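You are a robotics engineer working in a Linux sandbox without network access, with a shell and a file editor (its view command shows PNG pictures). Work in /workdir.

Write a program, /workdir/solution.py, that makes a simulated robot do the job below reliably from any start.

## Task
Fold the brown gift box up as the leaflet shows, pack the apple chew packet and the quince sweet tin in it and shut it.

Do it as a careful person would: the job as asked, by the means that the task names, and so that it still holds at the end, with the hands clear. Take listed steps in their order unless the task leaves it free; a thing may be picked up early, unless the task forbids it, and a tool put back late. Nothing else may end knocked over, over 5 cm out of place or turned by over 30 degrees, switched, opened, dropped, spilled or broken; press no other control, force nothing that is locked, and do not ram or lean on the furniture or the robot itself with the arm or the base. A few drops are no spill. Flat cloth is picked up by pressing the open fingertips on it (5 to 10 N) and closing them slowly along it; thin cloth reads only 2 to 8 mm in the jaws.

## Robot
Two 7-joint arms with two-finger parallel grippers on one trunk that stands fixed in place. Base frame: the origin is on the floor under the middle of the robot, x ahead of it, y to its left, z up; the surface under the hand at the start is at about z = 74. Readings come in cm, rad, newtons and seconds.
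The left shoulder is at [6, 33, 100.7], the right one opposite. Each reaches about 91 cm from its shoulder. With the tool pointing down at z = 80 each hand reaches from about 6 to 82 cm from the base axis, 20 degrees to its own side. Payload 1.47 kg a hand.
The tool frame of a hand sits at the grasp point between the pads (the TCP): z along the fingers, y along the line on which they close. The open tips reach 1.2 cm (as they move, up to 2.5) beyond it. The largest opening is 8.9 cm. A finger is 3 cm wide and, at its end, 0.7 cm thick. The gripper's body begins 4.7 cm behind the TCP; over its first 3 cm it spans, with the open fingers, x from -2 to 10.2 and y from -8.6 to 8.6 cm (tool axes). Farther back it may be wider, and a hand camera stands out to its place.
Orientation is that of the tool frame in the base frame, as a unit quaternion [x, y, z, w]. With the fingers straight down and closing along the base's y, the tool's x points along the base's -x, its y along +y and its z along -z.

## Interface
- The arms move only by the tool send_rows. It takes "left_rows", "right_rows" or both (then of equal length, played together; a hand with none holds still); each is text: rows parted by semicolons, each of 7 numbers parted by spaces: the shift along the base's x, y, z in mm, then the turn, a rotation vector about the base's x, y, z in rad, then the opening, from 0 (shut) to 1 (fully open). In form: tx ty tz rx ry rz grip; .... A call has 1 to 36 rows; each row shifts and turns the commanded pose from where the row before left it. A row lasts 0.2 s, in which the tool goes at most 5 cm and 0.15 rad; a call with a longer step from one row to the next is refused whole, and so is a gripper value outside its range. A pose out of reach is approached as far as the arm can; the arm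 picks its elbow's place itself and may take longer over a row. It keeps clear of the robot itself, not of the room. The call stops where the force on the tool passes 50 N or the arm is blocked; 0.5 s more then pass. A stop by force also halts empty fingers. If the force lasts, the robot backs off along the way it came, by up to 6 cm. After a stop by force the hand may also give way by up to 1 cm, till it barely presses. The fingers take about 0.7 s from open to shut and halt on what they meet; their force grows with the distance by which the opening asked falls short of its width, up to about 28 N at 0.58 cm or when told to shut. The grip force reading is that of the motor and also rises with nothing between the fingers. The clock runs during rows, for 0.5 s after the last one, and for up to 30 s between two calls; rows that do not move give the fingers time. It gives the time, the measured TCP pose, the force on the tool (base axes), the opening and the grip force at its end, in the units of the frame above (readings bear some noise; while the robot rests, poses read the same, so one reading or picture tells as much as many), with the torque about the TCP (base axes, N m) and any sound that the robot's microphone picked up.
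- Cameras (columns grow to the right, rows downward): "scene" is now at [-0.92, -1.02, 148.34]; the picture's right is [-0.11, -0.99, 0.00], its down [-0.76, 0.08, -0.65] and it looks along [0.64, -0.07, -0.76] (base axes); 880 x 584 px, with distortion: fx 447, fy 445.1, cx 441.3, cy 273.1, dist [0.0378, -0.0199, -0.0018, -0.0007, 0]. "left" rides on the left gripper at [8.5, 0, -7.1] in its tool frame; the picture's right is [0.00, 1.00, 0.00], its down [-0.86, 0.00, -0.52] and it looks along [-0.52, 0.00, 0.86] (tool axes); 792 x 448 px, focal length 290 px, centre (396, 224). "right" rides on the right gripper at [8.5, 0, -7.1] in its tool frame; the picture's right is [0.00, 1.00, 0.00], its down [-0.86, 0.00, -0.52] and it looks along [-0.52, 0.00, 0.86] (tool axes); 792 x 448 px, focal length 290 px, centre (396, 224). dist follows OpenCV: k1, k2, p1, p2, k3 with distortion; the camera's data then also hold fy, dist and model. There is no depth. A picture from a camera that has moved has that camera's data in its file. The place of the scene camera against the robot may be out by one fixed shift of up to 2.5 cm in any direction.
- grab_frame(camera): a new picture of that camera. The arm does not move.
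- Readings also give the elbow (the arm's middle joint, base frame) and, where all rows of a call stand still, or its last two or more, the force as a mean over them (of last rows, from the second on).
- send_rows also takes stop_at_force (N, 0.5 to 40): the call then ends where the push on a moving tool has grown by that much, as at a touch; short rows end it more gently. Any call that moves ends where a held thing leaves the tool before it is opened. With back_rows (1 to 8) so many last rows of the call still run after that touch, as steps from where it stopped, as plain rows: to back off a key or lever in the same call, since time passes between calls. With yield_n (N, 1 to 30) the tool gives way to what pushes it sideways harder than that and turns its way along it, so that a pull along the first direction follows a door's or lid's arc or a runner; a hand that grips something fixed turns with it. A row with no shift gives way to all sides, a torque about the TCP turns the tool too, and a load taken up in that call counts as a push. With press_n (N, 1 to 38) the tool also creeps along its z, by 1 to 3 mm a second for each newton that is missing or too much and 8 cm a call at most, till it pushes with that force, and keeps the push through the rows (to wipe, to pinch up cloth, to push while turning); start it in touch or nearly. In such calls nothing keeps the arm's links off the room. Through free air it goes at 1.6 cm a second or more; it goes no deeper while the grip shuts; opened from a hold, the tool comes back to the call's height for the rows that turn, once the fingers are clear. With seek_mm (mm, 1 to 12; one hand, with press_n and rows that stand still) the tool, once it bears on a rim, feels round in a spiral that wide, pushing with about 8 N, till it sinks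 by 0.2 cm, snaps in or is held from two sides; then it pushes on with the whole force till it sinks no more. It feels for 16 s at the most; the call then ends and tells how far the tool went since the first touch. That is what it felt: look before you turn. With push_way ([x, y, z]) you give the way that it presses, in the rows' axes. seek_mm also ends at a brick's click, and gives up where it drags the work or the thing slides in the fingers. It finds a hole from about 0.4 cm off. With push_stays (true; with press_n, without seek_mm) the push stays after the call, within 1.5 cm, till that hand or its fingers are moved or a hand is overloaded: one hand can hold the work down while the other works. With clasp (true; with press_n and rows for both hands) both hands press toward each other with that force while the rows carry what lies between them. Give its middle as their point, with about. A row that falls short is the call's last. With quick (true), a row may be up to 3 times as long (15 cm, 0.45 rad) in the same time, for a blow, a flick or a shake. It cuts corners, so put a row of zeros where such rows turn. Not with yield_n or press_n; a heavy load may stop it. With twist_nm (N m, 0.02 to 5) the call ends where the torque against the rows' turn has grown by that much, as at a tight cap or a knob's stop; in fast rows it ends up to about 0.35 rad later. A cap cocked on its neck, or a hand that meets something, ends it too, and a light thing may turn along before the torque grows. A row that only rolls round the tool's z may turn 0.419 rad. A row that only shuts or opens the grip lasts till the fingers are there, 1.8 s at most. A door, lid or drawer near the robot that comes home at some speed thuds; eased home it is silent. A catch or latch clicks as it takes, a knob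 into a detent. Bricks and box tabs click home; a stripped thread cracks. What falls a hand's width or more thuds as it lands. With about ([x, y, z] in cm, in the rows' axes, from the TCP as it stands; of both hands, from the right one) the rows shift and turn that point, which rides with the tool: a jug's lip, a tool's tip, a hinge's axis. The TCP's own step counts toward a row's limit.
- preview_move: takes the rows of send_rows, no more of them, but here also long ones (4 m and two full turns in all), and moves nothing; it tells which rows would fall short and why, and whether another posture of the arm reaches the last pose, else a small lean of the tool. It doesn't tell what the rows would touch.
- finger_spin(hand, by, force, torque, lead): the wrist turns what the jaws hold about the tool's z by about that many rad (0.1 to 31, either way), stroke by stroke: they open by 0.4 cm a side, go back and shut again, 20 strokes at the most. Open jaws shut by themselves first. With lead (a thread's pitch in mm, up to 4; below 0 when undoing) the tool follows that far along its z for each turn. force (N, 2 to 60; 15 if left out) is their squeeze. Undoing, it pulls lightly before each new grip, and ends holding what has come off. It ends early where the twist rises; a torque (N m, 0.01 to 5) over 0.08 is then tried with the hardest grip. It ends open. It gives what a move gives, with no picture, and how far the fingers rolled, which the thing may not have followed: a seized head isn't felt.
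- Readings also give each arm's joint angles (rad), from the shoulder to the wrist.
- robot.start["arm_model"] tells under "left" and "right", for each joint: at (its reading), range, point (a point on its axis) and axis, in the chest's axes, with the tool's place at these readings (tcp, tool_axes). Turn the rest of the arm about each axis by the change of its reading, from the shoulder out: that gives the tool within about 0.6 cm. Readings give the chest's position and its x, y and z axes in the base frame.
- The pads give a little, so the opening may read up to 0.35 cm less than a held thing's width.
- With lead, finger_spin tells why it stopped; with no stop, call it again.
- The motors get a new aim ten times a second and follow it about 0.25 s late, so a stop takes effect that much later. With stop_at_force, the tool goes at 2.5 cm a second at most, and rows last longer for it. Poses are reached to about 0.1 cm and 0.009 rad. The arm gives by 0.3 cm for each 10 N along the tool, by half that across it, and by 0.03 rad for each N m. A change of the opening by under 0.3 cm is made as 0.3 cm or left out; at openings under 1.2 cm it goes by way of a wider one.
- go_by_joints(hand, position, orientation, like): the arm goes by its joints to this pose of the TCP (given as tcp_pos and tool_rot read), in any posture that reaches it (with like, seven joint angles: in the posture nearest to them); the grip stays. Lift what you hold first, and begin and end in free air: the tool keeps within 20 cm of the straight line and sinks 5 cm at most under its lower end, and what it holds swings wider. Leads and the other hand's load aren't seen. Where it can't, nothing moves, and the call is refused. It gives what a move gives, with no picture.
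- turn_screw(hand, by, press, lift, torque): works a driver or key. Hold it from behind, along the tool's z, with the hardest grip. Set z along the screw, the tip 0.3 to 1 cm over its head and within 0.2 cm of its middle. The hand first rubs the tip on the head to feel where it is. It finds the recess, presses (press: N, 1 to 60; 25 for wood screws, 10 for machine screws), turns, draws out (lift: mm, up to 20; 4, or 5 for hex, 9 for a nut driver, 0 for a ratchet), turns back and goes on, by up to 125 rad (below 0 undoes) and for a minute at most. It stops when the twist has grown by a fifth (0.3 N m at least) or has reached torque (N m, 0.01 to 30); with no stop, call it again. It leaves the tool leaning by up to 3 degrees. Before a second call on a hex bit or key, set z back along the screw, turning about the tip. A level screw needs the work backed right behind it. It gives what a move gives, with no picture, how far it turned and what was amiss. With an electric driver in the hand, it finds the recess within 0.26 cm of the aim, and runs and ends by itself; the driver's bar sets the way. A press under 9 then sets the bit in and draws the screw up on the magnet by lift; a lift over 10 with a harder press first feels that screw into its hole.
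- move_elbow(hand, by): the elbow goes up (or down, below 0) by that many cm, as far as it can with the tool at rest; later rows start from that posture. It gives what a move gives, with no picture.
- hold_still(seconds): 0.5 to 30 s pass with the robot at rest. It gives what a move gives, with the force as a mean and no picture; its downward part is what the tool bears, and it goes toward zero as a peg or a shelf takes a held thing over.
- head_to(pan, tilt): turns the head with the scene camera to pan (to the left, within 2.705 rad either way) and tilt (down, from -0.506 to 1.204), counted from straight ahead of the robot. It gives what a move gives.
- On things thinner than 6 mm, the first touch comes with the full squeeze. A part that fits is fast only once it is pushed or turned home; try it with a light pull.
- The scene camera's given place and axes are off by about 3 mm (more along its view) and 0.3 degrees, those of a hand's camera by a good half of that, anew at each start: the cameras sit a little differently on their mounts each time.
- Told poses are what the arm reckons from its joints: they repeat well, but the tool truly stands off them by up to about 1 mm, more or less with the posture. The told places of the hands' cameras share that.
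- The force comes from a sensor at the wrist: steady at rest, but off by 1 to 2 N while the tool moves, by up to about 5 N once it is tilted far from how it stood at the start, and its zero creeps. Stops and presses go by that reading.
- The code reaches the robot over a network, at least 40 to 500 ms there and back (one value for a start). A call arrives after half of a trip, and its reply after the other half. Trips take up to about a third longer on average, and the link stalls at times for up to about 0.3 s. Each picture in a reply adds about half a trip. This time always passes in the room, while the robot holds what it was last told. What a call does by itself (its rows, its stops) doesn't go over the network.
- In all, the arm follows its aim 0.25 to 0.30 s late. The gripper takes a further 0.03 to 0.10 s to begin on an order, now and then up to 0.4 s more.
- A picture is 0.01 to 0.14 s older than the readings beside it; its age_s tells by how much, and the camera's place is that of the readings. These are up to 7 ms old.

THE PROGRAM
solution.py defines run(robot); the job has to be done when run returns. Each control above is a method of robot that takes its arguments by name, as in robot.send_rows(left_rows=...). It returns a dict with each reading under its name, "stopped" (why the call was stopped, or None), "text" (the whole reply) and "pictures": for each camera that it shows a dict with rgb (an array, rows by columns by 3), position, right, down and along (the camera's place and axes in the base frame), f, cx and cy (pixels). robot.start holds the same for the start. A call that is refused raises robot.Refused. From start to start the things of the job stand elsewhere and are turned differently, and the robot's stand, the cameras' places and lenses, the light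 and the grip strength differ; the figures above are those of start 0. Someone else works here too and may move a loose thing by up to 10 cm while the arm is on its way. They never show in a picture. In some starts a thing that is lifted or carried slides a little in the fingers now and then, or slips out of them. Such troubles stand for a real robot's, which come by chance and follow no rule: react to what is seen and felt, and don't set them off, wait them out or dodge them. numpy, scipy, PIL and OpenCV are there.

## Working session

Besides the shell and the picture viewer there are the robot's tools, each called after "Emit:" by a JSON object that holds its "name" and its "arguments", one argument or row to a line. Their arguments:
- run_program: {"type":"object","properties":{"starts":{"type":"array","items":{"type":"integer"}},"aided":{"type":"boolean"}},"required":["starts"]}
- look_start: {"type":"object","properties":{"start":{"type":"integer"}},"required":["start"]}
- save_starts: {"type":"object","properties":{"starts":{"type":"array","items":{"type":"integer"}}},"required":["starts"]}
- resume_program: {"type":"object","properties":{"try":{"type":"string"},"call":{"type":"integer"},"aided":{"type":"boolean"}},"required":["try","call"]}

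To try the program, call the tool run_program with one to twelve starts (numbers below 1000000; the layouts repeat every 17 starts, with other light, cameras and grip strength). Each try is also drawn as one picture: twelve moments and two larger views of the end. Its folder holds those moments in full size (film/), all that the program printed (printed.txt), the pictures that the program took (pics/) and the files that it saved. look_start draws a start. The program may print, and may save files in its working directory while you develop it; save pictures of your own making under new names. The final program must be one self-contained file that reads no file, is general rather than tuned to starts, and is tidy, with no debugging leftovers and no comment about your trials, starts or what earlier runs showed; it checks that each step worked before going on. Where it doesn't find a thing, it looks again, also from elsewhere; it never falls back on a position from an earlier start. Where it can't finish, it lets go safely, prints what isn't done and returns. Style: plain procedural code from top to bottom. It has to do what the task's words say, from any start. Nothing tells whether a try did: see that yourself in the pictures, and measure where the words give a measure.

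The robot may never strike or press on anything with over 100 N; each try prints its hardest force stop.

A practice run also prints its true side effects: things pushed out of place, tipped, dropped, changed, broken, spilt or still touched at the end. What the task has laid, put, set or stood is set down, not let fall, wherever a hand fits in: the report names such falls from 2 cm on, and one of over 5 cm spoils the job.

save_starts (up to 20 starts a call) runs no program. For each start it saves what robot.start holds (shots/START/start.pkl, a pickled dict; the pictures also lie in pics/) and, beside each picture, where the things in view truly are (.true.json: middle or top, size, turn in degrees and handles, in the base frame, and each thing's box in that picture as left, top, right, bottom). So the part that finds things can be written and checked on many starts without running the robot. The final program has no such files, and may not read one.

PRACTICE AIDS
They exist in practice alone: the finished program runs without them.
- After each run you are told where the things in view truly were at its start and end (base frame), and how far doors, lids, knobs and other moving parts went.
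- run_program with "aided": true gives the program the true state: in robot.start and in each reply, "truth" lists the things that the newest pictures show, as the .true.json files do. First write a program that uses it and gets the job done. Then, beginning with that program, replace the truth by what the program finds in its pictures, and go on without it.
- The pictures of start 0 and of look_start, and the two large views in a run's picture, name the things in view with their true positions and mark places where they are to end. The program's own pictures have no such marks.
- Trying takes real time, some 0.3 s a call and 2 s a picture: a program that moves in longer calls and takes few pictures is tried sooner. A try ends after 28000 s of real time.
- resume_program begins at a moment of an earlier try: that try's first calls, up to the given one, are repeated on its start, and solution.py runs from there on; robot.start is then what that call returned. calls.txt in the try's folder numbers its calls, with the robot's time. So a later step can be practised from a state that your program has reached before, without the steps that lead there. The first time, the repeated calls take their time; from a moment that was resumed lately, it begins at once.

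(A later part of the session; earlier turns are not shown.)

```bash
cd /workdir; cat f1.py
```

```text
def side_tool(h, lean):
    s = SIDE[h]
    return tool(-90 * s, lean, 90 * s)

def wait(t):
    return note(S['robot'].hold_still(seconds=t))

def park(h, z=98):
    s = SIDE[h]
    travel(h, (np.array([48, 30 * s, z]), tool(-90 * s, 20, 90 * s), S['width'][h]))
    q = S['r'][h + '_joint angles']
    if q[5] < .3 or abs(q[2]) > 1.4 or q[1] > 1.2: jump(h, *S['cmd'][h])

def wall_jaws(h, angle, r, low, high):
    """jaws over the front wall's plane at this angle, the pads at low and high off it"""
    T = rot(Y, angle - 90)
    return tip(np.array([-5.41, 3.6 * SIDE[h], MID]) + T @ [(low + high) / 2, 0, r], T @ side_tool(h, 25), high - low)

def seat(h, angle):
    """lower the pinched front wall till its hinge meets the table, which tells where the hinge is"""
    r = go(h, shifted(here(h), [0, 0, -1.2]), step=.06, stop_at_force=3)
    p, R = pose(h); S['cmd'][h] = p, R
    u, v, z = S['R'].T @ (p - S['C'])
    du = u + (z - MID) * cos(angle) / sin(angle) + 5.41
    print('   seat', r['stopped'] and r['stopped'][:18], 'du %.2f r %.2f' % (du, (z - MID) / sin(angle) - 2.4 * cos(25)))
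    S['C'] = B(du, 0); S['held'] = angle
    go(h, shifted(here(h), [0, 0, .12]))

def take_wall(h, angle):
    plane = max(angle, 45); off = plane - angle
    r = 2.8 if angle > 55 else 3.6
    low = min(-6.1 * sin(off) - .65, -1.7); edge = -6.1 * sin(off) - MID; face = -r * sin(off) + MID
    w = wall_jaws(h, plane, r, low, low + 3.4)
    travel(h, drawn(w, 9))
    go(h, drawn(w, 4), w, step=2); say('round', h)
    w = wall_jaws(h, plane, r, edge - .45, face + .45); end = shifted(wall_jaws(h, plane, r, 0, 0), [0, 0, .4])
    go(h, w, w, w, ((w[0] * 2 + end[0]) / 3, w[1], 0), end, end, step=.7); say('pinched', h)
    seat(h, plane)

def bend_wall(h, to):
    a = S['held']; S['held'] = to; w = here(h)
    go(h, *[turned(w, B(-5.41, 0, MID + .1), Bd(0, 1, 0), t - a) for t in np.linspace(a, to, 2 + int(abs(a - to) / 6))[1:]])

def carry(h, x, y=0, yaw=0):
    p, R, w = here(h); T = rot(Z, yaw) @ S['R'].T; C = np.array([x, y, 74])
    go(h, (C + T @ (p - S['C']), T @ R, w), step=1.5, turn=.05)
    S['C'], S['R'] = C, T @ S['R']

def leave(h, w=3.5, d=8):
    grip(h, w)
    go(h, drawn(here(h), d), step=2.5)

def drag(edge):
    R = tool(0, 12, 0); w = 7.5
    a = tip([.5, 0, .28 + .31], R, w)
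    travel('right', shifted(a, [0, 0, 8]), shifted(a, [0, 0, .4]))
    press('right', 9); say('pressed', 'right')
    for i in range(2):
        p, Rh = pose('right'); local = S['R'].T @ (p - S['C']); Rl = S['R'].T @ Rh
        go('right', (np.array([edge + 7.6, 0, 74]) + local, Rl, w), step=1, turn=.04, press_n=9, push_way=[0, 0, -1]); S['cmd']['right'] = pose('right')
        locate(); say('dragged', 'right')
        if abs(S['C'][0] - edge - 7.6) < .4: break
    press('right', 15); locate(); say('dragged', 'right')

def front_wall(x):
    h = 'left'
    way = [wall_jaws(h, 45, r * cos(45 - a), -r * sin(45 - a) - MID, 4 - r * sin(45 - a) - MID) for a, r in np.linspace([-26, 5.0], [45, 4.2], 9)]
    travel(h, shifted(way[0], [-3, 4, 9]), shifted(way[0], [-3, 0, 1]))
    go(h, way[0], step=1.5); say('under', h)
    go(h, *way[1:]); say('forked', h)
    end = wall_jaws(h, 45, 3, 0, 0)
    go(h, *[wall_jaws(h, 45, r, -MID, k - MID) for r, k in ((3.8, 3), (3.3, 2), (3, 1.2), (3, 1.2), (3, 1.2))], end, end); say('pinched', h)
    go('right', shifted(here('right'), [0, 0, 3]), shifted(here('right'), [2, -8, 12]))
    go(h, shifted(here(h), [0, 0, .4])); seat(h, 45)
    carry(h, x)
    bend_wall(h, 69); wait(3); bend_wall(h, 45); say('front', h)
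    leave(h, 3.2, 7)

def back_wall():
    R = side_tool('right', 60)
    locate()
    w0 = tip([17.3, -10.4, 2.5], R)
    travel('right', shifted(w0, Bd(0, -8, 10)), shifted(w0, Bd(0, -6, 1)))
    way = [tip([-5.41 - 4.3 * cos(a) + 1.5, 2, .33 + 4.3 * sin(a)], tool(180), 5) for a in (48, 36, 24, 12, 0)]
    go('left', shifted(here('left'), [4, 14, 12])); jump('left', [46, 24, 98], tool(-150))
    travel('left', shifted(way[0], [0, 0, 5]))
    go('left', *way, step=1); say('tilted', 'left', RIGHT)
    go('right', w0); say('under', 'right')
    go('left', *way[::-1], shifted(way[0], [0, 0, 3]), step=1); say('rests', 'right', RIGHT)
    b = tip([.3, 2, .28 + .63], tool(180, 25, 180), 5)
    travel('left', shifted(b, [0, 0, 7]), shifted(b, [0, 0, 3.5]))
    go('left', shifted(b, [0, 0, .2]), step=.7)
    press('left', 18); say('pressed', 'left')
    locate()
    A = lambda a, b: arc([5.41, -10.4, MID], X, Z, 12.3, a, b, R)
    go('right', *A(22, 102)); say('back', 'right', LEFT); wait(2)
    go('right', *A(102, 45)); say('free', 'right')
    go('left', shifted(here('left'), [-1, 0, 4]), shifted(here('left'), [-4, 0, 12]))
    locate()
    take_wall('left', ang('front wall')); bend_wall('left', 48); say('held', 'left')
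    way = arc([5.41, -9.6, MID], X, Z, (12, 9.5), 42, 144, R, 16)
    go('right', *way[:12]); say('111', 'right', LEFT)
    go('right', *way[12:]); wait(7); say('over', 'right', LEFT)
    go('right', *way[:3:-1], shifted(way[4], [0, -8, 0])); say('free', 'right')
    bend_wall('left', 128); wait(6); say('over', 'left', RIGHT)
    bend_wall('left', 90); say('back', 'left'); locate()

def ears(h):
    s = SIDE[h]; R = side_tool(h, 60)
    for k in (-1, 1):
        u = -5.41 if k < 0 else 5.41 + 2.5 * cos(ang('back wall'))
        way = arc([u, 8.495 * s, 2.2], Y * s, -X * k, (4.3, 3.8), -20, 145, R, 14)
        travel(h, shifted(way[0], Bd(0, 7 * s, 2)))
        go(h, way[0], *way[:5], step=2); say('ear 27', h)
        go(h, *way[5:], step=2); wait(5); say('ear', h, FRONT if k == 1 else None)
        go(h, *way[-2:-7:-1], shifted(way[-6], Bd(0, 3 * s, 0)), shifted(way[-6], Bd(0, 12 * s, 2)), step=2); say('free', h)

def jaws(s, at, lean, w):
    """the inner fingertip's pad at this place (v, z), the other one further out and lower"""
    m = np.array(at) + w / 2 * np.array([cos(lean), -sin(lean)])
    return tip([-.8, m[0] * s, m[1]], tool(180, lean, 90 * s), w)

def scoop(s, theta, lean, w):
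    e = np.array([cos(theta), sin(theta)]); n = np.array([e[1], -e[0]])
    back = np.array([sin(lean), cos(lean)]); up = np.array([-back[1], back[0]])
    if theta < 90 - lean: return jaws(s, [8.84, MID] + 12.75 * e - 2.3 * back - 1.4 * up, lean, w)
    d = max(-(p @ n) for p in (0 * up, .47 * up, 1.25 * up + .7 * back))
    return jaws(s, [8.84, MID] + 10.5 * e + (d + MID) * n, lean, w)

def straddle(s, psi, ro, ri, lean=None):
    fold = np.clip(psi * .6, 0, 90)
    top = np.array([8.84 - .685 * sin(fold), MID + 6.1 + .685 * cos(fold)])
    inner = top + ri * np.array([-sin(psi), cos(psi)]) + MID * np.array([cos(psi), sin(psi)])
    d = [8.84 + MID, MID + ro] - inner
    return jaws(s, inner, lean or np.degrees(np.arctan2(-d[1], d[0])), np.linalg.norm(d))

def chain(h):
    s = SIDE[h]; o = OTHER[h]
    held = here(o)
    w0 = tip([-.8, 19.2 * s, 1.1], tool(180, 48, 90 * s))
    travel(h, shifted(w0, Bd(0, 7 * s, 10)), shifted(w0, Bd(0, 5 * s, .5)))
    go(o, turned(held, B(0, -11 * s, 0), Bd(1, 0, 0), 11 * s), turn=.04); say('rolled', o)
    go(h, w0, step=2); say('under', h, AHEAD)
    go(o, held, turn=.04); say('rests', h, AHEAD)
    way = [scoop(s, *k) for k in ((20, 48, 0), (30, 50, 0), (40, 53, 0), (50, 56, 0), (60, 60, 1.5), (70, 60, 3), (80, 60, 4.5), (90, 60, 5))]
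    go(h, *way[:4], step=1.5); say('50', h, AHEAD)
    go(h, *way[4:], step=1.5); say('up', h, AHEAD)
    way = [straddle(s, *k) for k in ((15, 5, 3.6, 60), (30, 5, 3.6, 60), (45, 4.7, 3.7, 60), (60, 4.4, 3.9), (75, 4.1, 4.1), (90, 3.7, 4.3), (105, 3.3, 4.3), (120, 2.8, 4.3), (135, 2.4, 4.3), (150, 2, 4.3), (165, 1.85, 4.3), (180, 1.8, 4.3))]
    go(h, *way[:3], turn=.06, step=1); say('45', h, AHEAD)
    go(h, *way[3:6], turn=.06); say('level', h, AHEAD)
    go(h, *way[6:9], turn=.06); say('135', h)
    go(h, way[9], turn=.06); say('150', h)
    go(h, way[10], turn=.06); say('165', h)
    go(h, shifted(way[-1], [0, 0, 0], 0)); say('shut', h); wait(3); say('pinched', h, FRONT)

def start(robot):
    begin(robot); S['q'] = 1
    jump('left', [45, 30, 100], tool(-60))
    jump('right', [45, -30, 100], tool(0))
    grab('scene'); locate()

def run(robot):
    start(robot)
    drag(40)
    front_wall(54)
    back_wall()
    ears('right')
    leave('left'); park('left'); say('let go'); locate()
    park('right'); take_wall('right', ang('front wall')); bend_wall('right', 90)
    ears('left')
    chain('left')
    leave('right'); park('right')
    chain('right')
    leave('left', 2.5); leave('right', 2.5); say('end', None, FRONT)
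```

```bash
cd /workdir; ls runs/019_start0 runs/019_start0/pics; cat runs/019_start0/printed.txt
```

```text
runs/019_start0:
calls.txt
film
film.png
pics
printed.txt
solution.py

runs/019_start0/pics:
000_left.json
000_left.png
000_right.json
000_right.png
000_scene.json
000_scene.png
004_scene.json
004_scene.png
   jump left [ 0.08 -0.28  0.    2.24  0.    1.19 -0.97] 0.000
   jump right [ 0.08 -0.28 -0.    2.24 -0.    1.19  0.08] 0.000
   off right [0.05 0.03 0.16] 0.3
pressed r F[-2.7 -0.7  6.7] w7.56 q[ 0.4  0.9  0.2  1.3 -0.   1.1  0.6] | box [57.9, -0.6, 74.1] -7.0 t0 
dragged r F[ 3.2 -0.9  8.7] w7.59 q[ 0.4  0.6  0.2  1.8 -0.   0.9  0.6] | box [49.6, 0.3, 74.1] -3.0 t0 
dragged r F[3.7 0.4 8.6] w7.69 q[ 0.4  0.6  0.2  1.8 -0.   0.9  0.6] | box [47.8, 0.2, 74.1] -1.0 t0 
dragged r F[ 0.6 -1.8 15.4] w7.72 q[ 0.4  0.6  0.2  1.8 -0.   0.9  0.6] | box [47.8, 0.2, 74.1] -1.0 t0 
under l F[0.7 1.8 0.7] w4.03 q[ 1.1  0.7 -0.2  2.8  0.1 -1.2 -0.9] | box [47.8, 0.2, 74.1] -1.0 t0 
forked l F[-3.7  2.8 -0.7] w4.12 q[ 1.1  0.4 -0.3  2.9  0.1 -1.  -1. ] | box [47.8, 0.2, 74.1] -1.0 t0 FW=43 
pinched l F[-2.3  2.7  2.4] w0.33 q[ 1.1  0.6 -0.3  2.8  0.1 -1.1 -1. ] | box [47.9, 0.2, 74.1] -2.0 t0 FW=45 
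stopped stopped in row 3 (right hand): the held thing left the tool; the comma
   seat stopped in row 11  du 0.23 r 3.17
front l F[0.  3.1 4.3] w0.26 q[ 1.   0.6 -0.4  2.7 -0.  -1.  -0.9] | box [54.0, 0.0, 74.2] 0.0 t0 FW=44 
   jump left [ 0.22 -0.21  0.    2.22  0.    1.13 -2.4 ] 0.000
tilted l F[0.2 0.  2. ] w5.02 q[ 0.5  0.4  0.2  2.1 -0.1  0.6 -2.4] | box [53.6, 0.0, 76.1] 0.0 t21 FW=21 
under r F[-0.3 -0.2 -0.2] w0.00 q[-0.3  1.1  0.6  1.3  0.6  1.  -2. ] | box [53.6, 0.0, 76.1] 0.0 t21 FW=21 
rests r F[-0.2 -0.2 -0.2] w0.00 q[-0.3  1.1  0.6  1.3  0.6  1.  -2. ] | box [53.8, 0.0, 75.5] 0.0 t13 FW=28 
pressed l F[-2.   3.2 13.6] w5.08 q[ 0.7  0.5 -0.2  2.1 -0.8  0.2 -1.8] | box [53.9, 0.1, 74.1] 0.0 t0 Rwing=21 FW=28 BW=13 lid=6 
back r F[ 0.9 -1.1  0.9] w0.00 q[-0.6  0.6  0.8  2.   0.9  0.9 -2.2] | box [54.0, 0.1, 74.1] 0.0 t0 Rwing=24 BW=92 FW=28 lid=7 
free r F[-0.4 -0.1  0. ] w0.00 q[-0.4  1.   0.6  1.4  0.7  0.9 -2. ] | box [54.0, 0.1, 74.1] 0.0 t0 Rwing=11 FW=28 BW=45 
stopped stopped in row 3 (left hand): the held thing left the tool; the comman
round l F[0.6 1.7 1. ] w3.40 q[ 0.8  0.3 -0.1  2.5 -3.   0.5  1.9] | box [54.0, 0.1, 74.1] 0.0 t0 Rwing=11 FW=28 BW=45 
pinched l F[0.2 2.5 0.6] w0.26 q[ 0.8  0.2 -0.1  2.5 -3.   0.4  1.9] | box [54.1, 0.1, 74.3] 1.0 t1 Rwing=11 FW=43 BW=47 
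   seat stopped in row 10  du 0.05 r 3.75
held l F[0.4 2.  1.5] w0.26 q[ 0.6  0.2  0.   2.4 -3.   0.4  1.9] | box [54.2, 0.1, 74.2] 1.0 t0 Rwing=11 FW=47 BW=46 
111 r F[ 0.9 -0.6  0.3] w0.00 q[-0.6  0.6  0.8  2.   0.9  0.8 -2.2] | box [54.1, 0.1, 74.4] 0.0 t2 Rwing=20 FW=50 lid=4 BW=104 
over r F[ 1.6 -0.6  0.8] w0.00 q[-0.7  0.6  0.8  2.2  1.   0.7 -2.3] | box [54.0, 0.0, 74.3] 0.0 t1 Rwing=23 FW=49 lid=4 
free r F[-0.4  0.2 -0.3] w0.00 q[-0.6  0.8  0.7  1.6  0.7  1.  -2.1] | box [54.2, 0.1, 74.2] 0.0 t0 FW=47 Rwing=11 BW=77 
over l F[0.1 0.6 3.7] w0.26 q[-0.4  1.3  1.1  1.5 -0.4  1.3 -0.8] | box [54.0, 0.0, 74.1] 0.0 t0 FW=128 BW=69 Rwing=11 
back l F[-0.6  2.   5.9] w0.26 q[-0.7  0.9  1.2  2.2 -0.8  0.5 -0.6] | box [54.2, 0.1, 74.2] 0.0 t0 FW=89 Rwing=11 BW=69 
   off right [-0.07 -0.06 -0.14] 0.5
ear 27 r F[-1.6 -0.3 -0.1] w0.00 q[-0.7  0.7  0.8  2.2  1.   0.7 -2.5] | box [54.2, 0.1, 74.2] 0.0 t0 Rfe=23 FW=89 BW=69 
ear r F[ 0.4 -0.6  0.2] w0.00 q[-0.6  0.8  0.8  2.1  1.   0.6 -2.4] | box [54.1, 0.0, 74.1] 0.0 t0 Rfe=143 FW=89 BW=69 Rwing=11 
free r F[-0.2 -0.3  0.1] w0.00 q[-0.8  0.7  0.7  2.1  0.8  0.9 -2.4] | box [54.1, 0.0, 74.1] 0.0 t0 FW=89 BW=69 Rfe=83 
ear 27 r F[ 0.3 -1.2 -0.8] w0.00 q[-0.6  0.9  0.7  1.9  0.8  0.8 -2.3] | box [54.1, 0.0, 74.1] -1.0 t0 Rbe=19 FW=90 Rwing=11 Rfe=83 BW=81 
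ear r F[-0.6 -2.5 -0.1] w0.00 q[-0.5  0.9  0.8  1.9  0.9  0.6 -2.3] | box [54.2, 0.1, 74.2] 0.0 t0 Rbe=146 FW=90 Rfe=83 BW=73 Rwing=11 
free r F[-0.4 -0.2 -0.1] w0.00 q[-0.8  0.8  0.7  2.   0.7  0.9 -2.3] | box [54.2, 0.1, 74.1] 0.0 t0 FW=89 BW=71 Rfe=83 Rbe=85 
   jump left [-0.01 -0.15 -0.09  2.19  0.36  1.17 -1.83] 0.000
let go  | box [54.2, 0.1, 74.1] 0.0 t0 Rbe=85 Rwing=11 Rfe=83 BW=71 FW=74 
round r F[-0.4 -0.6 -0.2] w3.40 q[-0.2  0.4  0.8  2.4  0.6 -0.1 -1.8] | box [54.2, 0.1, 74.1] 0.0 t0 FW=74 Rfe=83 Rbe=85 BW=71 Rwing=11 
pinched r F[-0.3 -0.1 -0.2] w0.26 q[-0.2  0.4  0.8  2.4  0.6 -0.1 -1.8] | box [54.3, 0.1, 74.3] 0.0 t2 FW=72 Rfe=83 Rbe=85 BW=71 Rwing=11 
   seat stopped in row 8 ( du 0.07 r 2.91
ear 27 l F[-1.3  2.6  0.4] w0.00 q[-0.   0.5  0.   2.2  1.3  1.1 -2.7] | box [54.5, 0.0, 74.2] -1.0 t1 Lfe=18 FW=88 Rfe=83 Rbe=85 BW=71 
ear l F[0.9 2.9 0.7] w0.00 q[ 0.1  0.6  0.1  2.1  1.4  1.  -2.6] | box [54.3, 0.1, 74.2] 0.0 t0 Lfe=145 FW=89 Rfe=83 Rbe=85 BW=71 
free l F[0.1 2.2 1.1] w0.00 q[-0.1  0.5 -0.1  2.1  1.2  1.3 -2.6] | box [54.3, 0.1, 74.2] 0.0 t0 FW=89 Rfe=83 Rbe=85 BW=71 Lfe=84 
ear 27 l F[1.4 2.7 0.7] w0.00 q[-0.   0.7 -0.   1.8  1.3  1.1 -2.5] | box [54.2, 0.1, 74.2] 0.0 t0 Lbe=17 FW=89 Rfe=83 Rbe=85 Lfe=84 BW=85 
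ear l F[-0.2  2.7  1.3] w0.00 q[ 0.1  0.7  0.1  1.9  1.4  1.  -2.5] | box [54.3, 0.1, 74.2] 0.0 t1 Lbe=140 FW=89 Rfe=83 Lfe=84 BW=72 Rbe=85 
free l F[0.2 2.2 1.2] w0.00 q[-0.1  0.6 -0.1  1.9  1.2  1.3 -2.6] | box [54.3, 0.1, 74.2] 0.0 t1 FW=89 Rfe=83 Rbe=85 BW=72 Lfe=84 Lbe=81 
rolled r F[-0.7  0.1  0.1] w0.26 q[-0.3  0.4  0.8  2.3  0.8  0.4 -1.9] | box [54.3, -0.1, 76.3] 0.0 t11 FW=88 Rfe=83 Rout=9 Rbe=85 BW=72 Lfe=84 Rwing=11 
under l F[0.1 2.1 1. ] w0.00 q[-1.3  1.4  1.2  2.1 -0.8  0.7 -2.8] | box [54.3, -0.1, 76.3] 0.0 t11 FW=88 Rfe=83 Rout=8 Rbe=85 BW=72 Lfe=84 Lbe=81 
rests l F[-0.1  2.2  0.3] w0.00 q[-1.3  1.4  1.2  2.1 -0.8  0.7 -2.8] | box [54.3, 0.1, 74.2] 0.0 t1 Lin=6 FW=89 Rfe=83 Ltop=7 Lout=13 Rbe=85 Lfe=84 BW=72 Lbe=81 
50 l F[-0.3  3.   0.3] w0.00 q[-1.3  1.5  1.4  2.2 -0.7  0.8 -2.8] | box [54.3, 0.1, 74.3] 0.0 t1 Lin=7 FW=89 Rfe=83 Ltop=8 Lout=42 Rbe=85 Lfe=84 Lbe=81 BW=72 
up l F[0.  3.1 1.6] w5.05 q[-1.2  1.5  1.4  2.2 -0.7  0.6 -2.8] | box [54.3, 0.1, 74.2] 0.0 t1 Lin=6 Ltop=7 FW=89 Rfe=83 Lout=84 Lfe=89 Lbe=87 Rbe=85 BW=72 
45 l F[0.3 4.4 1.7] w5.68 q[-1.1  1.5  1.3  2.2 -0.7  0.5 -2.7] | box [54.3, 0.0, 74.2] 0.0 t1 Ltop=28 Lin=13 FW=89 Lout=90 Rfe=83 Lfe=90 Lbe=92 Rbe=85 BW=72 
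level l F[-0.6  1.7  2.9] w5.71 q[-0.8  1.   1.3  2.1 -0.8  0.6 -2.4] | box [54.3, 0.1, 74.2] 0.0 t1 Ltop=63 Lin=25 Lout=90 Lfe=90 FW=89 Rfe=83 Lbe=99 Rbe=85 BW=72 
135 l F[-0.5  0.1  4.5] w3.99 q[-0.6  0.9  1.1  2.  -0.8  0.8 -2.2] | box [54.3, 0.1, 74.2] 0.0 t0 Ltop=50 Lin=84 Lout=90 Lfe=90 FW=89 Rfe=83 Lbe=94 Rbe=85 BW=72 
150 l F[-2.  -0.2 10.2] w3.23 q[-0.6  0.8  1.1  2.  -0.9  0.8 -2.2] | box [54.3, 0.0, 74.2] 0.0 t0 Ltop=45 Lin=100 Lout=90 Lfe=90 FW=89 Rfe=83 Lbe=92 Rbe=85 BW=72 
165 l F[-2.3 -1.8 12.5] w2.64 q[-0.5  0.8  1.1  1.9 -0.9  0.9 -2.1] | box [54.4, 0.1, 74.2] 0.0 t0 Lin=112 Ltop=42 Lout=90 Lfe=90 FW=89 Lbe=89 Rfe=83 Rbe=85 BW=72 
shut l F[-3.5 -5.1 13.3] w2.44 q[-0.4  0.8  1.1  1.9 -0.9  0.9 -2.1] | box [54.3, 0.2, 74.2] 0.0 t0 Lin=114 Ltop=42 Lout=90 Lfe=90 FW=89 Lbe=89 Rfe=83 Rbe=85 BW=72 
pinched l F[-2.6 -5.7 12. ] w2.41 q[-0.4  0.8  1.1  1.9 -0.9  0.9 -2.1] | box [54.3, 0.2, 74.2] 0.0 t0 Lin=114 Ltop=43 Lout=90 Lfe=90 FW=89 Lbe=89 Rfe=83 Rbe=85 BW=73 
rolled l F[-0.3  0.   4.3] w1.91 q[-0.6  0.8  1.1  2.  -0.8  0.8 -2.2] | box [54.4, 0.7, 75.8] 0.0 t11 Lin=116 Ltop=48 Lout=90 Lfe=89 Lbe=90 FW=79 BW=76 
under r F[-0.7  0.2 -0.1] w0.00 q[ 1.8 -1.6 -1.8  2.1 -0.9  0.8 -2.7] | box [54.4, 0.7, 75.8] 0.0 t11 Lin=116 Ltop=49 Lout=90 Lfe=89 Lbe=90 FW=79 BW=77 
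rests r F[-0.6 -1.1 -0.4] w0.00 q[ 1.8 -1.6 -1.8  2.1 -0.9  0.8 -2.7] | box [54.5, 0.4, 74.2] 0.0 t0 Lin=123 Lout=90 Ltop=52 Lfe=90 Rin=6 Lbe=90 Rtop=7 Rout=12 FW=79 BW=78 Rfe=83 
50 r F[-0.7 -0.9 -0.7] w0.00 q[ 1.8 -1.6 -1.7  2.1 -0.8  0.8 -2.7] | box [54.5, 0.2, 74.3] 0.0 t1 Lin=123 Lout=90 Ltop=54 Lfe=90 Rin=8 Lbe=90 Rtop=8 Rout=41 FW=79 BW=78 Rfe=83 
up r F[-0.4 -0.8  0.3] w5.02 q[ 1.9 -1.6 -1.7  2.2 -0.9  0.7 -2.6] | box [54.5, 0.2, 74.2] 0.0 t0 Lin=122 Lout=90 Ltop=56 Lfe=90 Rin=7 Rtop=8 Lbe=90 Rout=84 Rfe=88 Rbe=88 Rwing=11 FW=80 
45 r F[ 0.2 -0.9  2.3] w5.45 q[ 2.  -1.7 -1.8  2.1 -0.9  0.6 -2.6] | box [54.5, 0.2, 74.1] 0.0 t0 Lin=122 Lout=90 Ltop=57 Rtop=28 Lfe=90 Rin=13 Lbe=90 Rout=91 Rfe=94 Rbe=94 Rwing=11 FW=80 
level r F[-0.8 -1.2  1.3] w5.78 q[ 2.3 -1.2 -1.8  2.1 -1.   0.8 -2.2] | box [54.5, 0.2, 74.1] 0.0 t0 Lin=121 Rtop=72 Lout=90 Ltop=58 Rin=12 Lfe=90 Rout=92 Rfe=100 Lbe=90 Rbe=100 Rwing=11 FW=80 
stopped stopped in row 7 (right hand): the held thing left the tool; the comma
135 r F[-0.3  0.2  1.8] w4.03 q[ 2.5 -1.1 -1.9  2.  -1.1  0.9 -2.1] | box [54.5, 0.2, 74.1] 0.0 t0 Lin=121 Lout=90 Rtop=73 Ltop=59 Rin=63 Rout=90 Lfe=90 Rfe=93 Lbe=90 Rbe=93 FW=80 Rwing=11 
150 r F[-0.4  0.4  1.8] w3.00 q[ 2.5 -1.  -1.9  1.9 -1.1  1.  -2. ] | box [54.5, 0.2, 74.2] 0.0 t0 Lin=120 Rin=79 Lout=90 Ltop=59 Rtop=73 Rout=88 Rfe=89 Lfe=90 Lbe=90 Rbe=89 FW=80 Rwing=11 
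165 r F[-0.3  2.1  1.6] w2.05 q[ 2.6 -1.  -1.9  1.9 -1.1  1.  -2. ] | box [54.5, 0.2, 74.1] 0.0 t0 Lin=120 Rin=94 Lout=90 Rout=89 Ltop=59 Rtop=71 Rfe=89 Lfe=90 Lbe=90 Rbe=89 FW=80 Rwing=11 
stopped stopped in row 1 (right hand): the held thing left the tool; the comma
shut r F[-0.5  0.3  2.1] w0.92 q[ 2.6 -1.  -1.9  1.9 -1.1  1.1 -2. ] | box [54.5, 0.2, 74.2] 0.0 t0 Lin=120 Rin=111 Rout=90 Lout=90 Ltop=60 Rtop=69 Rfe=90 Lfe=90 Lbe=90 Rbe=90 FW=81 
pinched r F[-0.5  0.6  2.1] w0.92 q[ 2.6 -1.  -1.9  1.9 -1.1  1.1 -2. ] | box [54.5, 0.1, 74.2] 0.0 t0 Lin=120 Rin=111 Rout=90 Lout=90 Ltop=60 Rtop=69 Rfe=90 Lfe=90 Lbe=90 Rbe=90 FW=81 
end  | box [53.6, -2.1, 78.6] 2.0 t26 Rfe=89 Rtop=59 Rout=89 Rin=99 Rbe=89 Lin=77 Lfe=84 Ltop=32 Lout=52 FW=81 Lbe=81 
```

```bash
cd /workdir; cat runs/019_start0/calls.txt | cut -c1-170; cat rep.py
```

```text
1 4.6 s go_by_joints
2 8.1 s go_by_joints
3 8.2 s grab_frame
4 11.9 s send_rows
5 13.2 s send_rows
6 16.5 s send_rows
7 17.8 s send_rows
8 19.5 s send_rows
9 23.2 s send_rows
10 24.5 s send_rows
11 26.7 s send_rows
12 28.8 s send_rows
13 29.9 s send_rows
14 32.0 s send_rows
15 32.8 s send_rows
16 35.7 s send_rows
17 36.5 s send_rows
18 38.0 s send_rows
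19 40.4 s send_rows
20 44.0 s hold_still
21 45.6 s send_rows
22 47.7 s send_rows
23 48.9 s send_rows
24 53.8 s send_rows
25 55.4 s send_rows
26 57.7 s go_by_joints
27 60.0 s send_rows
28 62.6 s send_rows
29 64.5 s send_rows
30 66.7 s send_rows
31 68.4 s send_rows
32 70.0 s send_rows
33 71.3 s send_rows
34 75.7 s send_rows
35 78.3 s hold_still
36 81.8 s send_rows
37 82.8 s send_rows
38 84.0 s send_rows
39 87.6 s send_rows
40 89.3 s send_rows
41 91.3 s send_rows
42 93.9 s send_rows
43 94.7 s send_rows
44 95.5 s send_rows
45 98.6 s send_rows
46 100.2 s send_rows
47 107.8 s hold_still
48 111.5 s send_rows
49 116.4 s send_rows
50 123.0 s hold_still
51 125.0 s send_rows
52 126.9 s send_rows
53 129.3 s send_rows
54 131.9 s send_rows
55 137.6 s hold_still
56 141.4 s send_rows
57 143.5 s send_rows
58 146.7 s send_rows
59 149.3 s send_rows
60 154.9 s hold_still
61 158.0 s send_rows
62 159.0 s send_rows
63 160.4 s send_rows
64 162.5 s send_rows
65 165.6 s go_by_joints
66 167.6 s send_rows
67 169.7 s send_rows
68 171.3 s send_rows
69 173.3 s send_rows
70 175.5 s send_rows
71 176.4 s send_rows
72 177.6 s send_rows
73 179.4 s send_rows
74 181.9 s send_rows
75 184.5 s send_rows
76 190.1 s hold_still
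77 193.2 s send_rows
78 194.4 s send_rows
79 196.8 s send_rows
80 199.5 s send_rows
81 205.1 s hold_still
82 208.1 s send_rows
83 212.4 s send_rows
84 214.0 s send_rows
85 215.2 s send_rows
86 216.9 s send_rows
87 218.9 s send_rows
88 220.8 s send_rows
89 222.6 s send_rows
90 225.2 s send_rows
91 227.3 s send_rows
92 228.3 s send_rows
93 229.9 s send_rows
94 231.3 s send_rows
95 234.9 s hold_still
96 236.6 s send_rows
97 238.0 s send_rows
98 240.2 s send_rows
99 246.4 s send_rows
100 248.0 s send_rows
101 249.3 s send_rows
102 251.4 s send_rows
103 253.5 s send_rows
104 255.3 s send_rows
105 257.1 s send_rows
106 259.8 s send_rows
107 262.2 s send_rows
108 263.1 s send_rows
109 264.1 s send_rows
110 265.1 s send_rows
111 265.8 s send_rows
112 266.8 s send_rows
113 270.4 s hold_still
114 271.4 s send_rows
115 272.9 s send_rows
116 273.9 s send_rows
117 275.3 s send_rows
"""Own rough replica (from measurements) of the blank and the two grippers, with the robot's calls."""
import sys, pickle, json, runpy, numpy as np, mujoco, cv2, time
from scipy.spatial import ConvexHull
from lib0 import fk, ik, HANDS, Rot, rot, X, Y, Z, CAM_P, CAM_R
T = 0.28
def mir(p): return [(u, -v) for u, v in p]
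def sym(p): return p + mir(p)[::-1]
EAR = [(5.68, 8.495), (11.33, 8.495), (11.15, 11.0), (9.75, 13.5), (6.0, 13.5), (5.68, 13.15)]
WING = [(11.78, 7.71), (21.5, 7.71), (19.7, 13.0), (16.3, 13.0), (14.8, 12.0), (13.4, 10.7), (12.3, 9.4), (11.9, 8.5)]
# name, parent, pivot(u,v), axis(u,v), polygons, crease length
PAN = [('base', None, (0, 0), None, [sym([(-5.41, 7.93), (5.41, 7.93)])] + [f([(a, 7.93), (b, 7.93), (b, 8.38), (a, 8.38)]) for f in (list, mir) for a, b in ((-5.41, -3.95), (-1.7, 1.7), (3.95, 5.41))] + [f([(-5.41, 8.38), (5.41, 8.38), (5.41, 8.84), (-5.41, 8.84)]) for f in (list, mir)], 0),
       ('front wall', 'base', (-5.41, 0), (0, 1), [f([(-5.41, 1.1), (-11.58, 1.1), (-11.58, 8.495), (-5.41, 8.495)]) for f in (list, mir)] + [sym([(-5.41, 1.1), (-10.5, 1.1)])], 17),
       ('back wall', 'base', (5.41, 0), (0, -1), [sym([(5.41, 8.495), (11.52, 8.495)])], 17),
       ('lid', 'back wall', (11.52, 0), (0, -1), [sym([(11.52, 7.71), (22.03, 7.71)])], 15.4),
       ('tuck flap', 'lid', (22.03, 0), (0, -1), [sym([(22.03, 7.3), (25.6, 7.3), (26.7, 6.9), (27.4, 6.1), (27.6, 5.2)])], 14.6)]
for n, f, s in (('left ', list, 1), ('right ', mir, -1)):
    PAN += [(n + 'front ear', 'front wall', (0, s * 8.495), (s, 0), [f([(-u, v) for u, v in EAR])], 5.65),
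            (n + 'back ear', 'back wall', (0, s * 8.495), (s, 0), [f(EAR)], 5.65),
            (n + 'lid wing', 'lid', (0, s * 7.71), (s, 0), [f(WING)], 9.7),
            (n + 'outer wall', 'base', (0, s * 8.84), (s, 0), [f([(-5.55, 8.84), (5.55, 8.84), (5.55, 14.94), (-5.55, 14.94)])], 10.8),
            (n + 'wall top', n + 'outer wall', (0, s * 14.94), (s, 0), [f([(-5.17, 14.94), (5.17, 14.94), (5.15, 15.625), (-5.15, 15.625)])], 10.3),
            (n + 'inner wall', n + 'wall top', (0, s * 15.625), (s, 0), [f([(-5.15, 15.625), (5.15, 15.625), (4.82, 21.55), (-4.82, 21.55)])] + [f([(k * 1.9, 21.55), (k * 3.75, 21.55), (k * 3.6, 21.72), (k * 2.05, 21.72)]) for k in (1, -1)], 10.3)]
def hull3(pts): return np.array(pts, float)
def prism(yz, hx): return [(x, y, z) for y, z in yz for x in (-hx, hx)]
def disc(y, z, r): return [(y + r * np.cos(a), z + r * np.sin(a)) for a in np.arange(8) * np.pi / 4]
def boxp(x0, x1, y0, y1, z0, z1): return [(x, y, z) for x in (x0, x1) for y in (y0, y1) for z in (z0, z1)]
def ring(rx, ry, z): return [(rx * np.sign(np.cos(a)) * abs(np.cos(a)) ** .6, ry * np.sign(np.sin(a)) * abs(np.sin(a)) ** .6, z) for a in (np.arange(12) + .5) * np.pi / 6]
def cyl(r, z0, z1): return [(r * np.cos(a), r * np.sin(a), z) for a in np.arange(10) * np.pi / 5 for z in (z0, z1)]
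class Sim:
    class Refused(Exception): pass
    def __init__(s, n=8, box=None, edge=None, mu=0.6, mut=0.4, soft=1.0, frac=.592, init=None):
        st = pickle.load(open(f'shots/{n}/start.pkl', 'rb')); tr = {t['name']: t for t in json.load(open(f'shots/{n}/pics/000_scene.true.json'))['things']}
        b = tr['brown gift box']; box = box or (b['centre'][0], b['centre'][1], b['yaw'] + 90); s.edge = edge or (45 if n % 17 in (2, 3) else 40)
        s.meshes = {}; s.cols = {}
        def G(name, pts, col, extra=''):
            s.meshes[name] = np.array(pts, float) / 100; s.cols[name] = col
            return f'<geom name="{name}" type="mesh" mesh="{name}" {extra}/>'
        def panel(name, pp):
            nm, par, pv, ax, polys, L = next(p for p in PAN if p[0] == name)
            if par is None: x = f'<body name="base" pos="{box[0]/100} {box[1]/100} {.74+T/200}" euler="0 0 {box[2]}"><freejoint/>'
            else:
                soft_ = soft; k = 1.25 * soft_ * L / 17 * 57.3 / 100
                lo, hi = (-10, 100) if 'top' in nm else (-100, 175)
                x = f'<body name="{nm}" pos="{(pv[0]-pp[0])/100} {(pv[1]-pp[1])/100} 0"><joint name="{nm}" axis="{ax[0]} {ax[1]} 0" stiffness="{k}" damping="{k*.02}" armature="2e-5" frictionloss="{.012*soft_*L/17}" range="{lo} {hi}" solreffriction="0.004 1" solimpfriction=".99 .999 .001"/>'
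            for i, p in enumerate(polys):
                x += G(f'{nm}#{i}', [(u - pv[0], v - pv[1], z) for u, v in p for z in (-T / 2, T / 2)], (200, 165, 110) if 'inner' not in nm and 'ear' not in nm else (215, 140, 90) if 'ear' in nm else (190, 180, 100), f'density="220" friction="{mut}"')
            for p in PAN:
                if p[1] == nm: x += panel(p[0], pv)
            return x + '</body>'
        w = panel('base', (0, 0)); eq = ''; act = ''
        for nm, key, col in (('packet', 'apple chew packet', (60, 160, 60)), ('tin', 'quince sweet tin', (230, 200, 30))):
            t = tr[key]; a, c, h = np.array(t['size']) / 2
            w += f'<body name="{nm}" pos="{t["centre"][0]/100} {t["centre"][1]/100} .749" euler="0 0 {t["yaw"]}"><freejoint/>' + G(nm, boxp(-a, a, -c, c, -h, h), col, 'mass=".05" friction=".5"') + '</body>'
        for hi, h in enumerate(HANDS):
            ex = f'priority="1" friction="{mu}" contype="{2<<hi}" conaffinity="{1|(4>>hi)}" mass="0.01"'
            q = Rot.from_quat(st[h + '_tool_rot']).as_quat()[[3, 0, 1, 2]]; p = np.array(st[h + '_tcp_pos']) / 100
            w += f'<body name="{h}" gravcomp="1" pos="{p[0]} {p[1]} {p[2]}" quat="{q[0]} {q[1]} {q[2]} {q[3]}"><joint name="{h}" type="free"/><inertial pos="0 0 0" mass="1" diaginertia=".005 .005 .005"/>'
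            w += G(h + ':body', ring(1.8, 4.4, -4.7) + ring(2.1, 5.2, -6) + ring(3.4, 4.3, -15), (235, 235, 235), ex) + G(h + ':wrist', cyl(4, -15, -29), (220, 220, 220), ex)
            w += G(h + ':plug', boxp(-5.8, -2.5, -1.6, 1.6, -12.6, -8), (70, 70, 70), ex) + G(h + ':cam', [(x, y, z) for x, z in ((7, -7.4), (9.3, -6.2), (11, -8.9), (8.8, -10.2)) for y in (-1.6, 1.6)], (70, 70, 70), ex)
            w += G(h + ':stalk', [(x, y, z) for x, z in ((3, -11.9), (3, -13), (8.4, -9.6), (7.8, -8.6)) for y in (-.6, .6)], (70, 70, 70), ex)
            for k in (1, -1):
                m = lambda pts: [(x, k * y, z) for x, y, z in pts]; f = f'{h}{k}'
                w += f'<body gravcomp="1" pos="0 {k*.035} -.0907"><joint name="{f}a" axis="{k} 0 0" armature=".002" damping=".15" range="-1 50"/>' + G(f + ':knuckle', m(prism(disc(0, 0, .5) + [(5.1, 2.2), (4.9, 1.8)] + disc(3.55, 4.2, .5), .6)), (50, 50, 50), ex)
                w += f'<body gravcomp="1" pos="0 {k*.03547} .04204"><joint name="{f}b" axis="{-k} 0 0" armature=".002"/>' + G(f + ':bracket', m(prism(disc(0, 0, .55) + disc(-1.5, 1.5, .55) + [(-1.35, 2.3)], .95)), (50, 50, 50), ex)
                w += G(f + ':rib', m(boxp(-.8, .8, -2.12, -1.35, 1.5, 5.35)), (50, 50, 50), ex) + G(f + ':pad', m(boxp(-1.5, 1.5, -2.6, -2.12, 2.25, 6.06)), (30, 30, 90), ex) + '</body></body>'
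                w += f'<body gravcomp="1" pos="0 {k*.02} -.0757"><joint name="{f}c" axis="{k} 0 0" armature=".002"/>' + G(f + ':link', m(prism(disc(0, 0, .5) + disc(3.55, 4.2, .55), 1.5)), (50, 50, 50), ex) + '</body>'
                for j in 'abc':
                    if (k, j) != (1, 'a'): eq += f'<joint joint1="{f}{j}" joint2="{h}1a" solref=".002 1" solimp=".99 .999 .001"/>'
            act += f'<position name="{h}" joint="{h}1a" kp="55" forcerange="-2.9 2.9"/>'
            w += '</body>'
        ms = ''.join(f'<mesh name="{n}" vertex="{" ".join("%.6f" % x for x in p.ravel())}"/>' for n, p in s.meshes.items())
        xml = f'''<mujoco><option timestep="0.001" integrator="implicitfast" cone="elliptic" impratio="10"><flag multiccd="enable"/></option>
        <default><geom solref="0.003 1" solimp="0.98 0.999 0.0005"/></default><asset>{ms}</asset><worldbody>
        <geom name="table" type="box" size=".4 .62 .02" pos="{s.edge/100+.4} 0 .72" friction="{mut}"/><geom name="leaflet" type="box" size=".002 .22 .16" euler="0 25 0" pos="{s.edge/100+.555} 0 .885"/>{w}</worldbody><equality>{eq}</equality><actuator>{act}</actuator></mujoco>'''
        s.m = m = mujoco.MjModel.from_xml_string(xml); s.d = d = mujoco.MjData(m)
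        s.names = [p[0] for p in PAN[1:]]; s.qa = np.array([m.joint(n).qposadr[0] for n in s.names]); s.frac = frac; s.ji = np.array([m.joint(n).id for n in s.names]); s.k0 = m.jnt_stiffness[s.ji].copy(); s.peak = np.zeros(len(s.names)); s.rest = s.peak * 0
        for n, (a, pk) in (init or {}).items(): d.qpos[m.joint(n).qposadr[0]] = np.radians(a); i = s.names.index(n); s.peak[i] = pk; s.rest[i] = pk * frac
        s.hb = {h: m.body(h).id for h in HANDS}; s.hd = {h: m.joint(h).dofadr[0] for h in HANDS}
        for h in HANDS: m.dof_damping[s.hd[h]:s.hd[h] + 3] = 120; m.dof_damping[s.hd[h] + 3:s.hd[h] + 6] = .8
        s.cmd = {h: s.pose(h) for h in HANDS}; s.aim = {h: s.pose(h) for h in HANDS}; s.g = {h: 1. for h in HANDS}; s.ga = dict(s.g); s.F = {h: np.zeros(3) for h in HANDS}; s.Mo = dict(s.F)
        s.q = {h: np.array(st[h + '_joint angles']) for h in HANDS}; s.stay = {}; s.n = 0; s.shots = []; s.hits = {}; s.maxa = {}
        s.gn = [m.geom(i).name for i in range(m.ngeom)]; s.st = st; s.start = s.out(); s.start['pictures'] = st['pictures']
    def pose(s, h): return s.d.xpos[s.hb[h]] * 100, s.d.xmat[s.hb[h]].reshape(3, 3).copy()
    def width(s, h): return 2 * (0.9 + 5.5 * np.sin(0.7008 - s.d.joint(h + '1a').qpos[0]))
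    def tick(s):
        """10 ms"""
        m, d = s.m, s.d
        for h in HANDS:
            s.ga[h] += np.clip(s.g[h] - s.ga[h], -.0143, .0143)
            d.actuator(h).ctrl = 0.7008 - np.arcsin((s.ga[h] * 4.445 - .9) / 5.5) + (.05 if s.ga[h] < 1e-3 else 0)
            if h in s.stay:
                n, way = s.stay[h]; s.cmd[h] = (s.cmd[h][0] + way * np.clip(.002 * (n + s.F[h] @ way), -.016, .016), s.cmd[h][1])
            p, R = s.aim[h]; s.aim[h] = (p + (s.cmd[h][0] - p) * .15, Rot.from_rotvec(Rot.from_matrix(s.cmd[h][1] @ R.T).as_rotvec() * .15).as_matrix() @ R)
        for i in range(2):
            for h in HANDS:
                p, R = s.pose(h); e = s.aim[h][0] - p; z = R[:, 2]; E = s.aim[h][1] @ R.T
                f = 45 * e - 20 * z * (e @ z); t = 16.5 * np.array([E[2, 1] - E[1, 2], E[0, 2] - E[2, 0], E[1, 0] - E[0, 1]])
                d.xfrc_applied[s.hb[h]] = np.r_[f, t]; s.F[h] = -(f - 120 * d.qvel[s.hd[h]:s.hd[h] + 3]); s.Mo[h] = -t
            q = np.degrees(d.qpos[s.qa]); s.peak = np.maximum(s.peak, q)
            aim = s.frac * q * np.interp(q, [10, 27, 40, 56, 80], [0, .62, .85, .95, 1])
            s.rest = np.maximum(s.rest, np.maximum(.8 * aim, s.rest + (aim - s.rest) * .005 / 3)); m.qpos_spring[s.qa] = np.radians(s.rest)
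            m.jnt_stiffness[s.ji] = s.k0 * np.interp(s.peak, [0, 20, 40, 83, 118, 180], [1, 1, .8, .33, .19, .16])
            mujoco.mj_step(m, d, 5)
    def watch(s):
        for c in s.d.contact:
            a, b = s.gn[c.geom1], s.gn[c.geom2]
            for x, y in ((a, b), (b, a)):
                if ':' in x and (':' in y or x.split(':')[1] not in ('pad', 'rib') or y == 'leaflet'): s.hits[(x, y.split('#')[0])] = 1; break
    def out(s, stopped=None):
        s.n += 1; d = s.d; r = {'stopped': stopped, 'text': '', 'clock': d.time, 'pictures': {}, 'head pan, tilt': [0, .87]}
        if s.hits: print('  [rep] call', s.n, 'HITS', ' '.join(a + '>' + b for a, b in s.hits)); s.hits = {}
        for h in HANDS:
            p, R = s.pose(h)
            r.update({h + '_tcp_pos': p.round(2).tolist(), h + '_tool_rot': Rot.from_matrix(R).as_quat().tolist(), h + '_force': s.F[h].round(1).tolist(), h + '_mean force': s.F[h].round(2).tolist(), h + '_moment': s.Mo[h].round(2).tolist(), h + '_width': round(s.width(h), 2), h + '_grip_force': abs(d.actuator(h).force[0]) * 9.6, h + '_joint angles': s.q[h].tolist()})
        tr = []
        for b, n, off in (('base', 'brown gift box', -90), ('packet', 'apple chew packet', 0), ('tin', 'quince sweet tin', 0)):
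            R = d.body(b).xmat.reshape(3, 3); tr.append({'name': n, 'centre': (d.body(b).xpos * 100).round(2).tolist(), 'yaw': round(np.degrees(np.arctan2(R[1, 0], R[0, 0])) + off, 1), 'tilt': round(np.degrees(np.arccos(min(1, R[2, 2]))))})
        for n, a in zip(s.names, d.qpos[s.qa]): tr.append({'name': 'brown gift box ' + n, 'now': round(np.degrees(a), 1)})
        r['truth'] = tr
        return r
    def links(s, h):
        p, R, P, A = fk(h, s.q[h]); return [(P[0], P[3], 6), (P[3], P[4], 5.5), (P[4], P[6] - R[:, 2] * 9.7, 5), (P[6] - R[:, 2] * 9.7, P[6], 4.2), (P[6], p - R[:, 2] * 8, 3.5)]
    def arms(s, hs):
        for h in hs:
            q, e = ik(h, *s.cmd[h], s.q[h], rest=[(-1 if h == 'left' else 1) * np.arctan2(s.cmd[h][0][1] + (-33 if h == 'left' else 33), s.cmd[h][0][0] - 6) + .3, 0, -.3, 1.7, 0, 1.2, 0], n=17); P = fk(h, q)[2]; st = np.linalg.norm(P[4] - P[0])
            if e > 3e-3 or st > 63.8: s.hits[(h, 'reach')] = 1
            if abs(q[6]) > 2.97 or abs(q[6] - s.q[h][6]) > 3: s.hits[(h, 'j7')] = 1
            s.q[h] = q
        t = np.linspace(0, 1, 7)[:, None]; L = [[(a + t * (b - a), r) for a, b, r in s.links(h)] for h in HANDS]
        for i, (A, ra) in enumerate(L[0]):
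            for j, (Bq, rb) in enumerate(L[1]):
                if np.linalg.norm(A[:, None] - Bq[None], axis=2).min() < ra + rb + 1: s.hits[('left link%d' % i, 'right link%d' % j)] = 1
        for h, l in zip(HANDS, L):
            for i, (A, r) in enumerate(l[:4]):
                if ((A[:, 2] - r < 75) & (A[:, 0] + r > s.edge)).any(): s.hits[(h + ' link%d' % i, 'table')] = 1
    def send_rows(s, left_rows=None, right_rows=None, stop_at_force=None, press_n=None, push_way=None, push_stays=False, **k):
        rows = {h: np.array([r.split() for r in t.split(';')], float) for h, t in (('left', left_rows), ('right', right_rows)) if t}
        for h, a in rows.items():
            assert len(a) <= 36 and np.linalg.norm(a[:, :3], axis=1).max() <= 50.01 and np.linalg.norm(a[:, 3:6], axis=1).max() <= .1501
            s.stay.pop(h, None)
            if press_n: s.stay[h] = (press_n, np.array(push_way, float) / np.linalg.norm(push_way) if push_way else s.cmd[h][1][:, 2])
        F0 = {h: s.F[h].copy() for h in rows}; stopped = None
        for i in range(len(a)):
            n = 20 if not stop_at_force else int(max(20, max(np.linalg.norm(rows[h][i, :3]) for h in rows) * 4))
            for j in range(n):
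                for h in rows:
                    r = rows[h][i]; s.g[h] = r[6]; p, R = s.cmd[h]; s.cmd[h] = (p + r[:3] / 10 / n, Rot.from_rotvec(r[3:6] / n).as_matrix() @ R)
                    if np.linalg.norm(s.F[h]) > 50: stopped = 'force'
                    if stop_at_force and r[:3].any() and -(s.F[h] - F0[h]) @ r[:3] / np.linalg.norm(r[:3]) > stop_at_force: stopped = 'stopped in row %d: touch' % (i + 1)
                if stopped: break
                s.tick()
                if j % 5 == 0: s.watch()
            s.arms(rows)
            if stopped:
                for h in rows: s.cmd[h] = s.pose(h)
                break
        for j in range(50): s.tick()
        s.watch()
        if press_n and not push_stays:
            for h in rows: s.stay.pop(h)
        return s.out(stopped)
    def hold_still(s, seconds):
        for j in range(int(min(seconds, 6) * 100)): s.tick()
        return s.out()
    def go_by_joints(s, hand, position, orientation, like=None):
        h = hand; s.stay.pop(h, None); s.cmd[h] = s.aim[h] = (np.array(position, float), Rot.from_quat(orientation).as_matrix())
        a = s.m.joint(h).qposadr[0]; s.d.qpos[a:a + 7] = np.r_[np.array(position) / 100, np.array(orientation)[[3, 0, 1, 2]]]; mujoco.mj_forward(s.m, s.d)
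        s.q[h], e = ik(h, *s.cmd[h], like)
        if e > 1e-3: s.hits[(h, 'jump reach')] = 1
        return s.hold_still(.2)
    def head_to(s, **k): return s.out()
    def move_elbow(s, **k): return s.out()
    def grab_frame(s, camera):
        r = s.out(); r['pictures'] = {camera: s.st['pictures'][camera]}; return r
    def contacts(s):
        out = {}
        for i, c in enumerate(s.d.contact):
            a, b = s.gn[c.geom1], s.gn[c.geom2]
            if (':' in a or ':' in b) and not (':' in a and ':' in b):
                f = np.zeros(6); mujoco.mj_contactForce(s.m, s.d, i, f); k = a.split('#')[0] + '>' + b.split('#')[0]; out[k] = out.get(k, 0) + f[0]
        return ' '.join('%s:%.1f' % kv for kv in out.items() if kv[1] > .3)
    def draw(s, eye, at, f=900, W=400, H=330):
        eye = np.array(eye, float); z = np.array(at) - eye; z /= np.linalg.norm(z); x = np.cross(z, Z); x /= np.linalg.norm(x); y = np.cross(z, x); C = np.stack([x, y, z])
        im = np.full((H, W, 3), 245, np.uint8); zb = np.zeros((H, W)); m, d = s.m, s.d; yy, xx = np.mgrid[:H, :W]; ids = np.full((H, W), -1)
        obj = [(np.array(boxp(s.edge, s.edge + 45, -40, 40, 72, 74), float), (170, 185, 200))]
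        for n, col in s.cols.items():
            g = m.geom(n); k = g.dataid[0]; V = m.mesh_vert[m.mesh_vertadr[k]:m.mesh_vertadr[k] + m.mesh_vertnum[k]]
            obj.append(((V @ d.geom_xmat[g.id].reshape(3, 3).T + d.geom_xpos[g.id]) * 100, col))
        for i, (V, col) in enumerate(obj):
            Hh = ConvexHull(V); c = (V - eye) @ C.T
            if c[:, 2].min() < 5: continue
            uv = c[:, :2] / c[:, 2:] * f + [W / 2, H / 2]
            for t, e in zip(Hh.simplices, Hh.equations):
                if e[:3] @ eye + e[3] <= 1e-6: continue
                a = np.clip(np.floor(uv[t].min(0)).astype(int), 0, [W, H]); b = np.clip(np.ceil(uv[t].max(0)).astype(int) + 1, 0, [W, H])
                if (b <= a).any(): continue
                k = np.zeros((b - a)[::-1], np.uint8); cv2.fillConvexPoly(k, ((uv[t] - a) * 16).astype(np.int32), 1, 8, 4); sl = np.s_[a[1]:b[1], a[0]:b[0]]
                nc = C @ e[:3]; iz = -(nc[0] * (xx[sl] - W / 2) / f + nc[1] * (yy[sl] - H / 2) / f + nc[2]) / (e[:3] @ eye + e[3]); iz = np.minimum(iz, 1 / c[t, 2].min())
                k = (k > 0) & (iz > zb[sl]); zb[sl][k] = iz[k]; ids[sl][k] = i; im[sl][k] = np.array(col) * (.7 + .3 * e[:3] @ [-.5, .33, .8])
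        im[1:, 1:][(ids[1:, 1:] != ids[:-1, 1:]) | (ids[1:, 1:] != ids[1:, :-1])] //= 2
        return im
    def snap(s, tag='', views=((-70, -25, 45),), zc=8, f=900):
        c = s.d.body('base').xpos * 100 + [2, 0, zc]
        for v in views:
            im = s.draw(c + v, c, f); cv2.putText(im, tag, (4, 14), 0, .5, (200, 0, 0), 1); s.shots.append(im)
    def sheet(s, path='tmp/rep.png', cols=4):
        if not s.shots: return
        a = s.shots + [s.shots[0] * 0] * (-len(s.shots) % cols)
        cv2.imwrite(path, np.vstack([np.hstack(a[i:i + cols]) for i in range(0, len(a), cols)])[:, :, ::-1])
if __name__ == '__main__':
    sim = Sim(int(sys.argv[1]), **eval('dict(%s)' % (sys.argv[2] if len(sys.argv) > 2 else ''))); t = time.time()
    try: runpy.run_path('solution.py')['run'](sim)
    finally: sim.sheet(); print('sim %.0f s in %.0f s' % (sim.d.time, time.time() - t))
```

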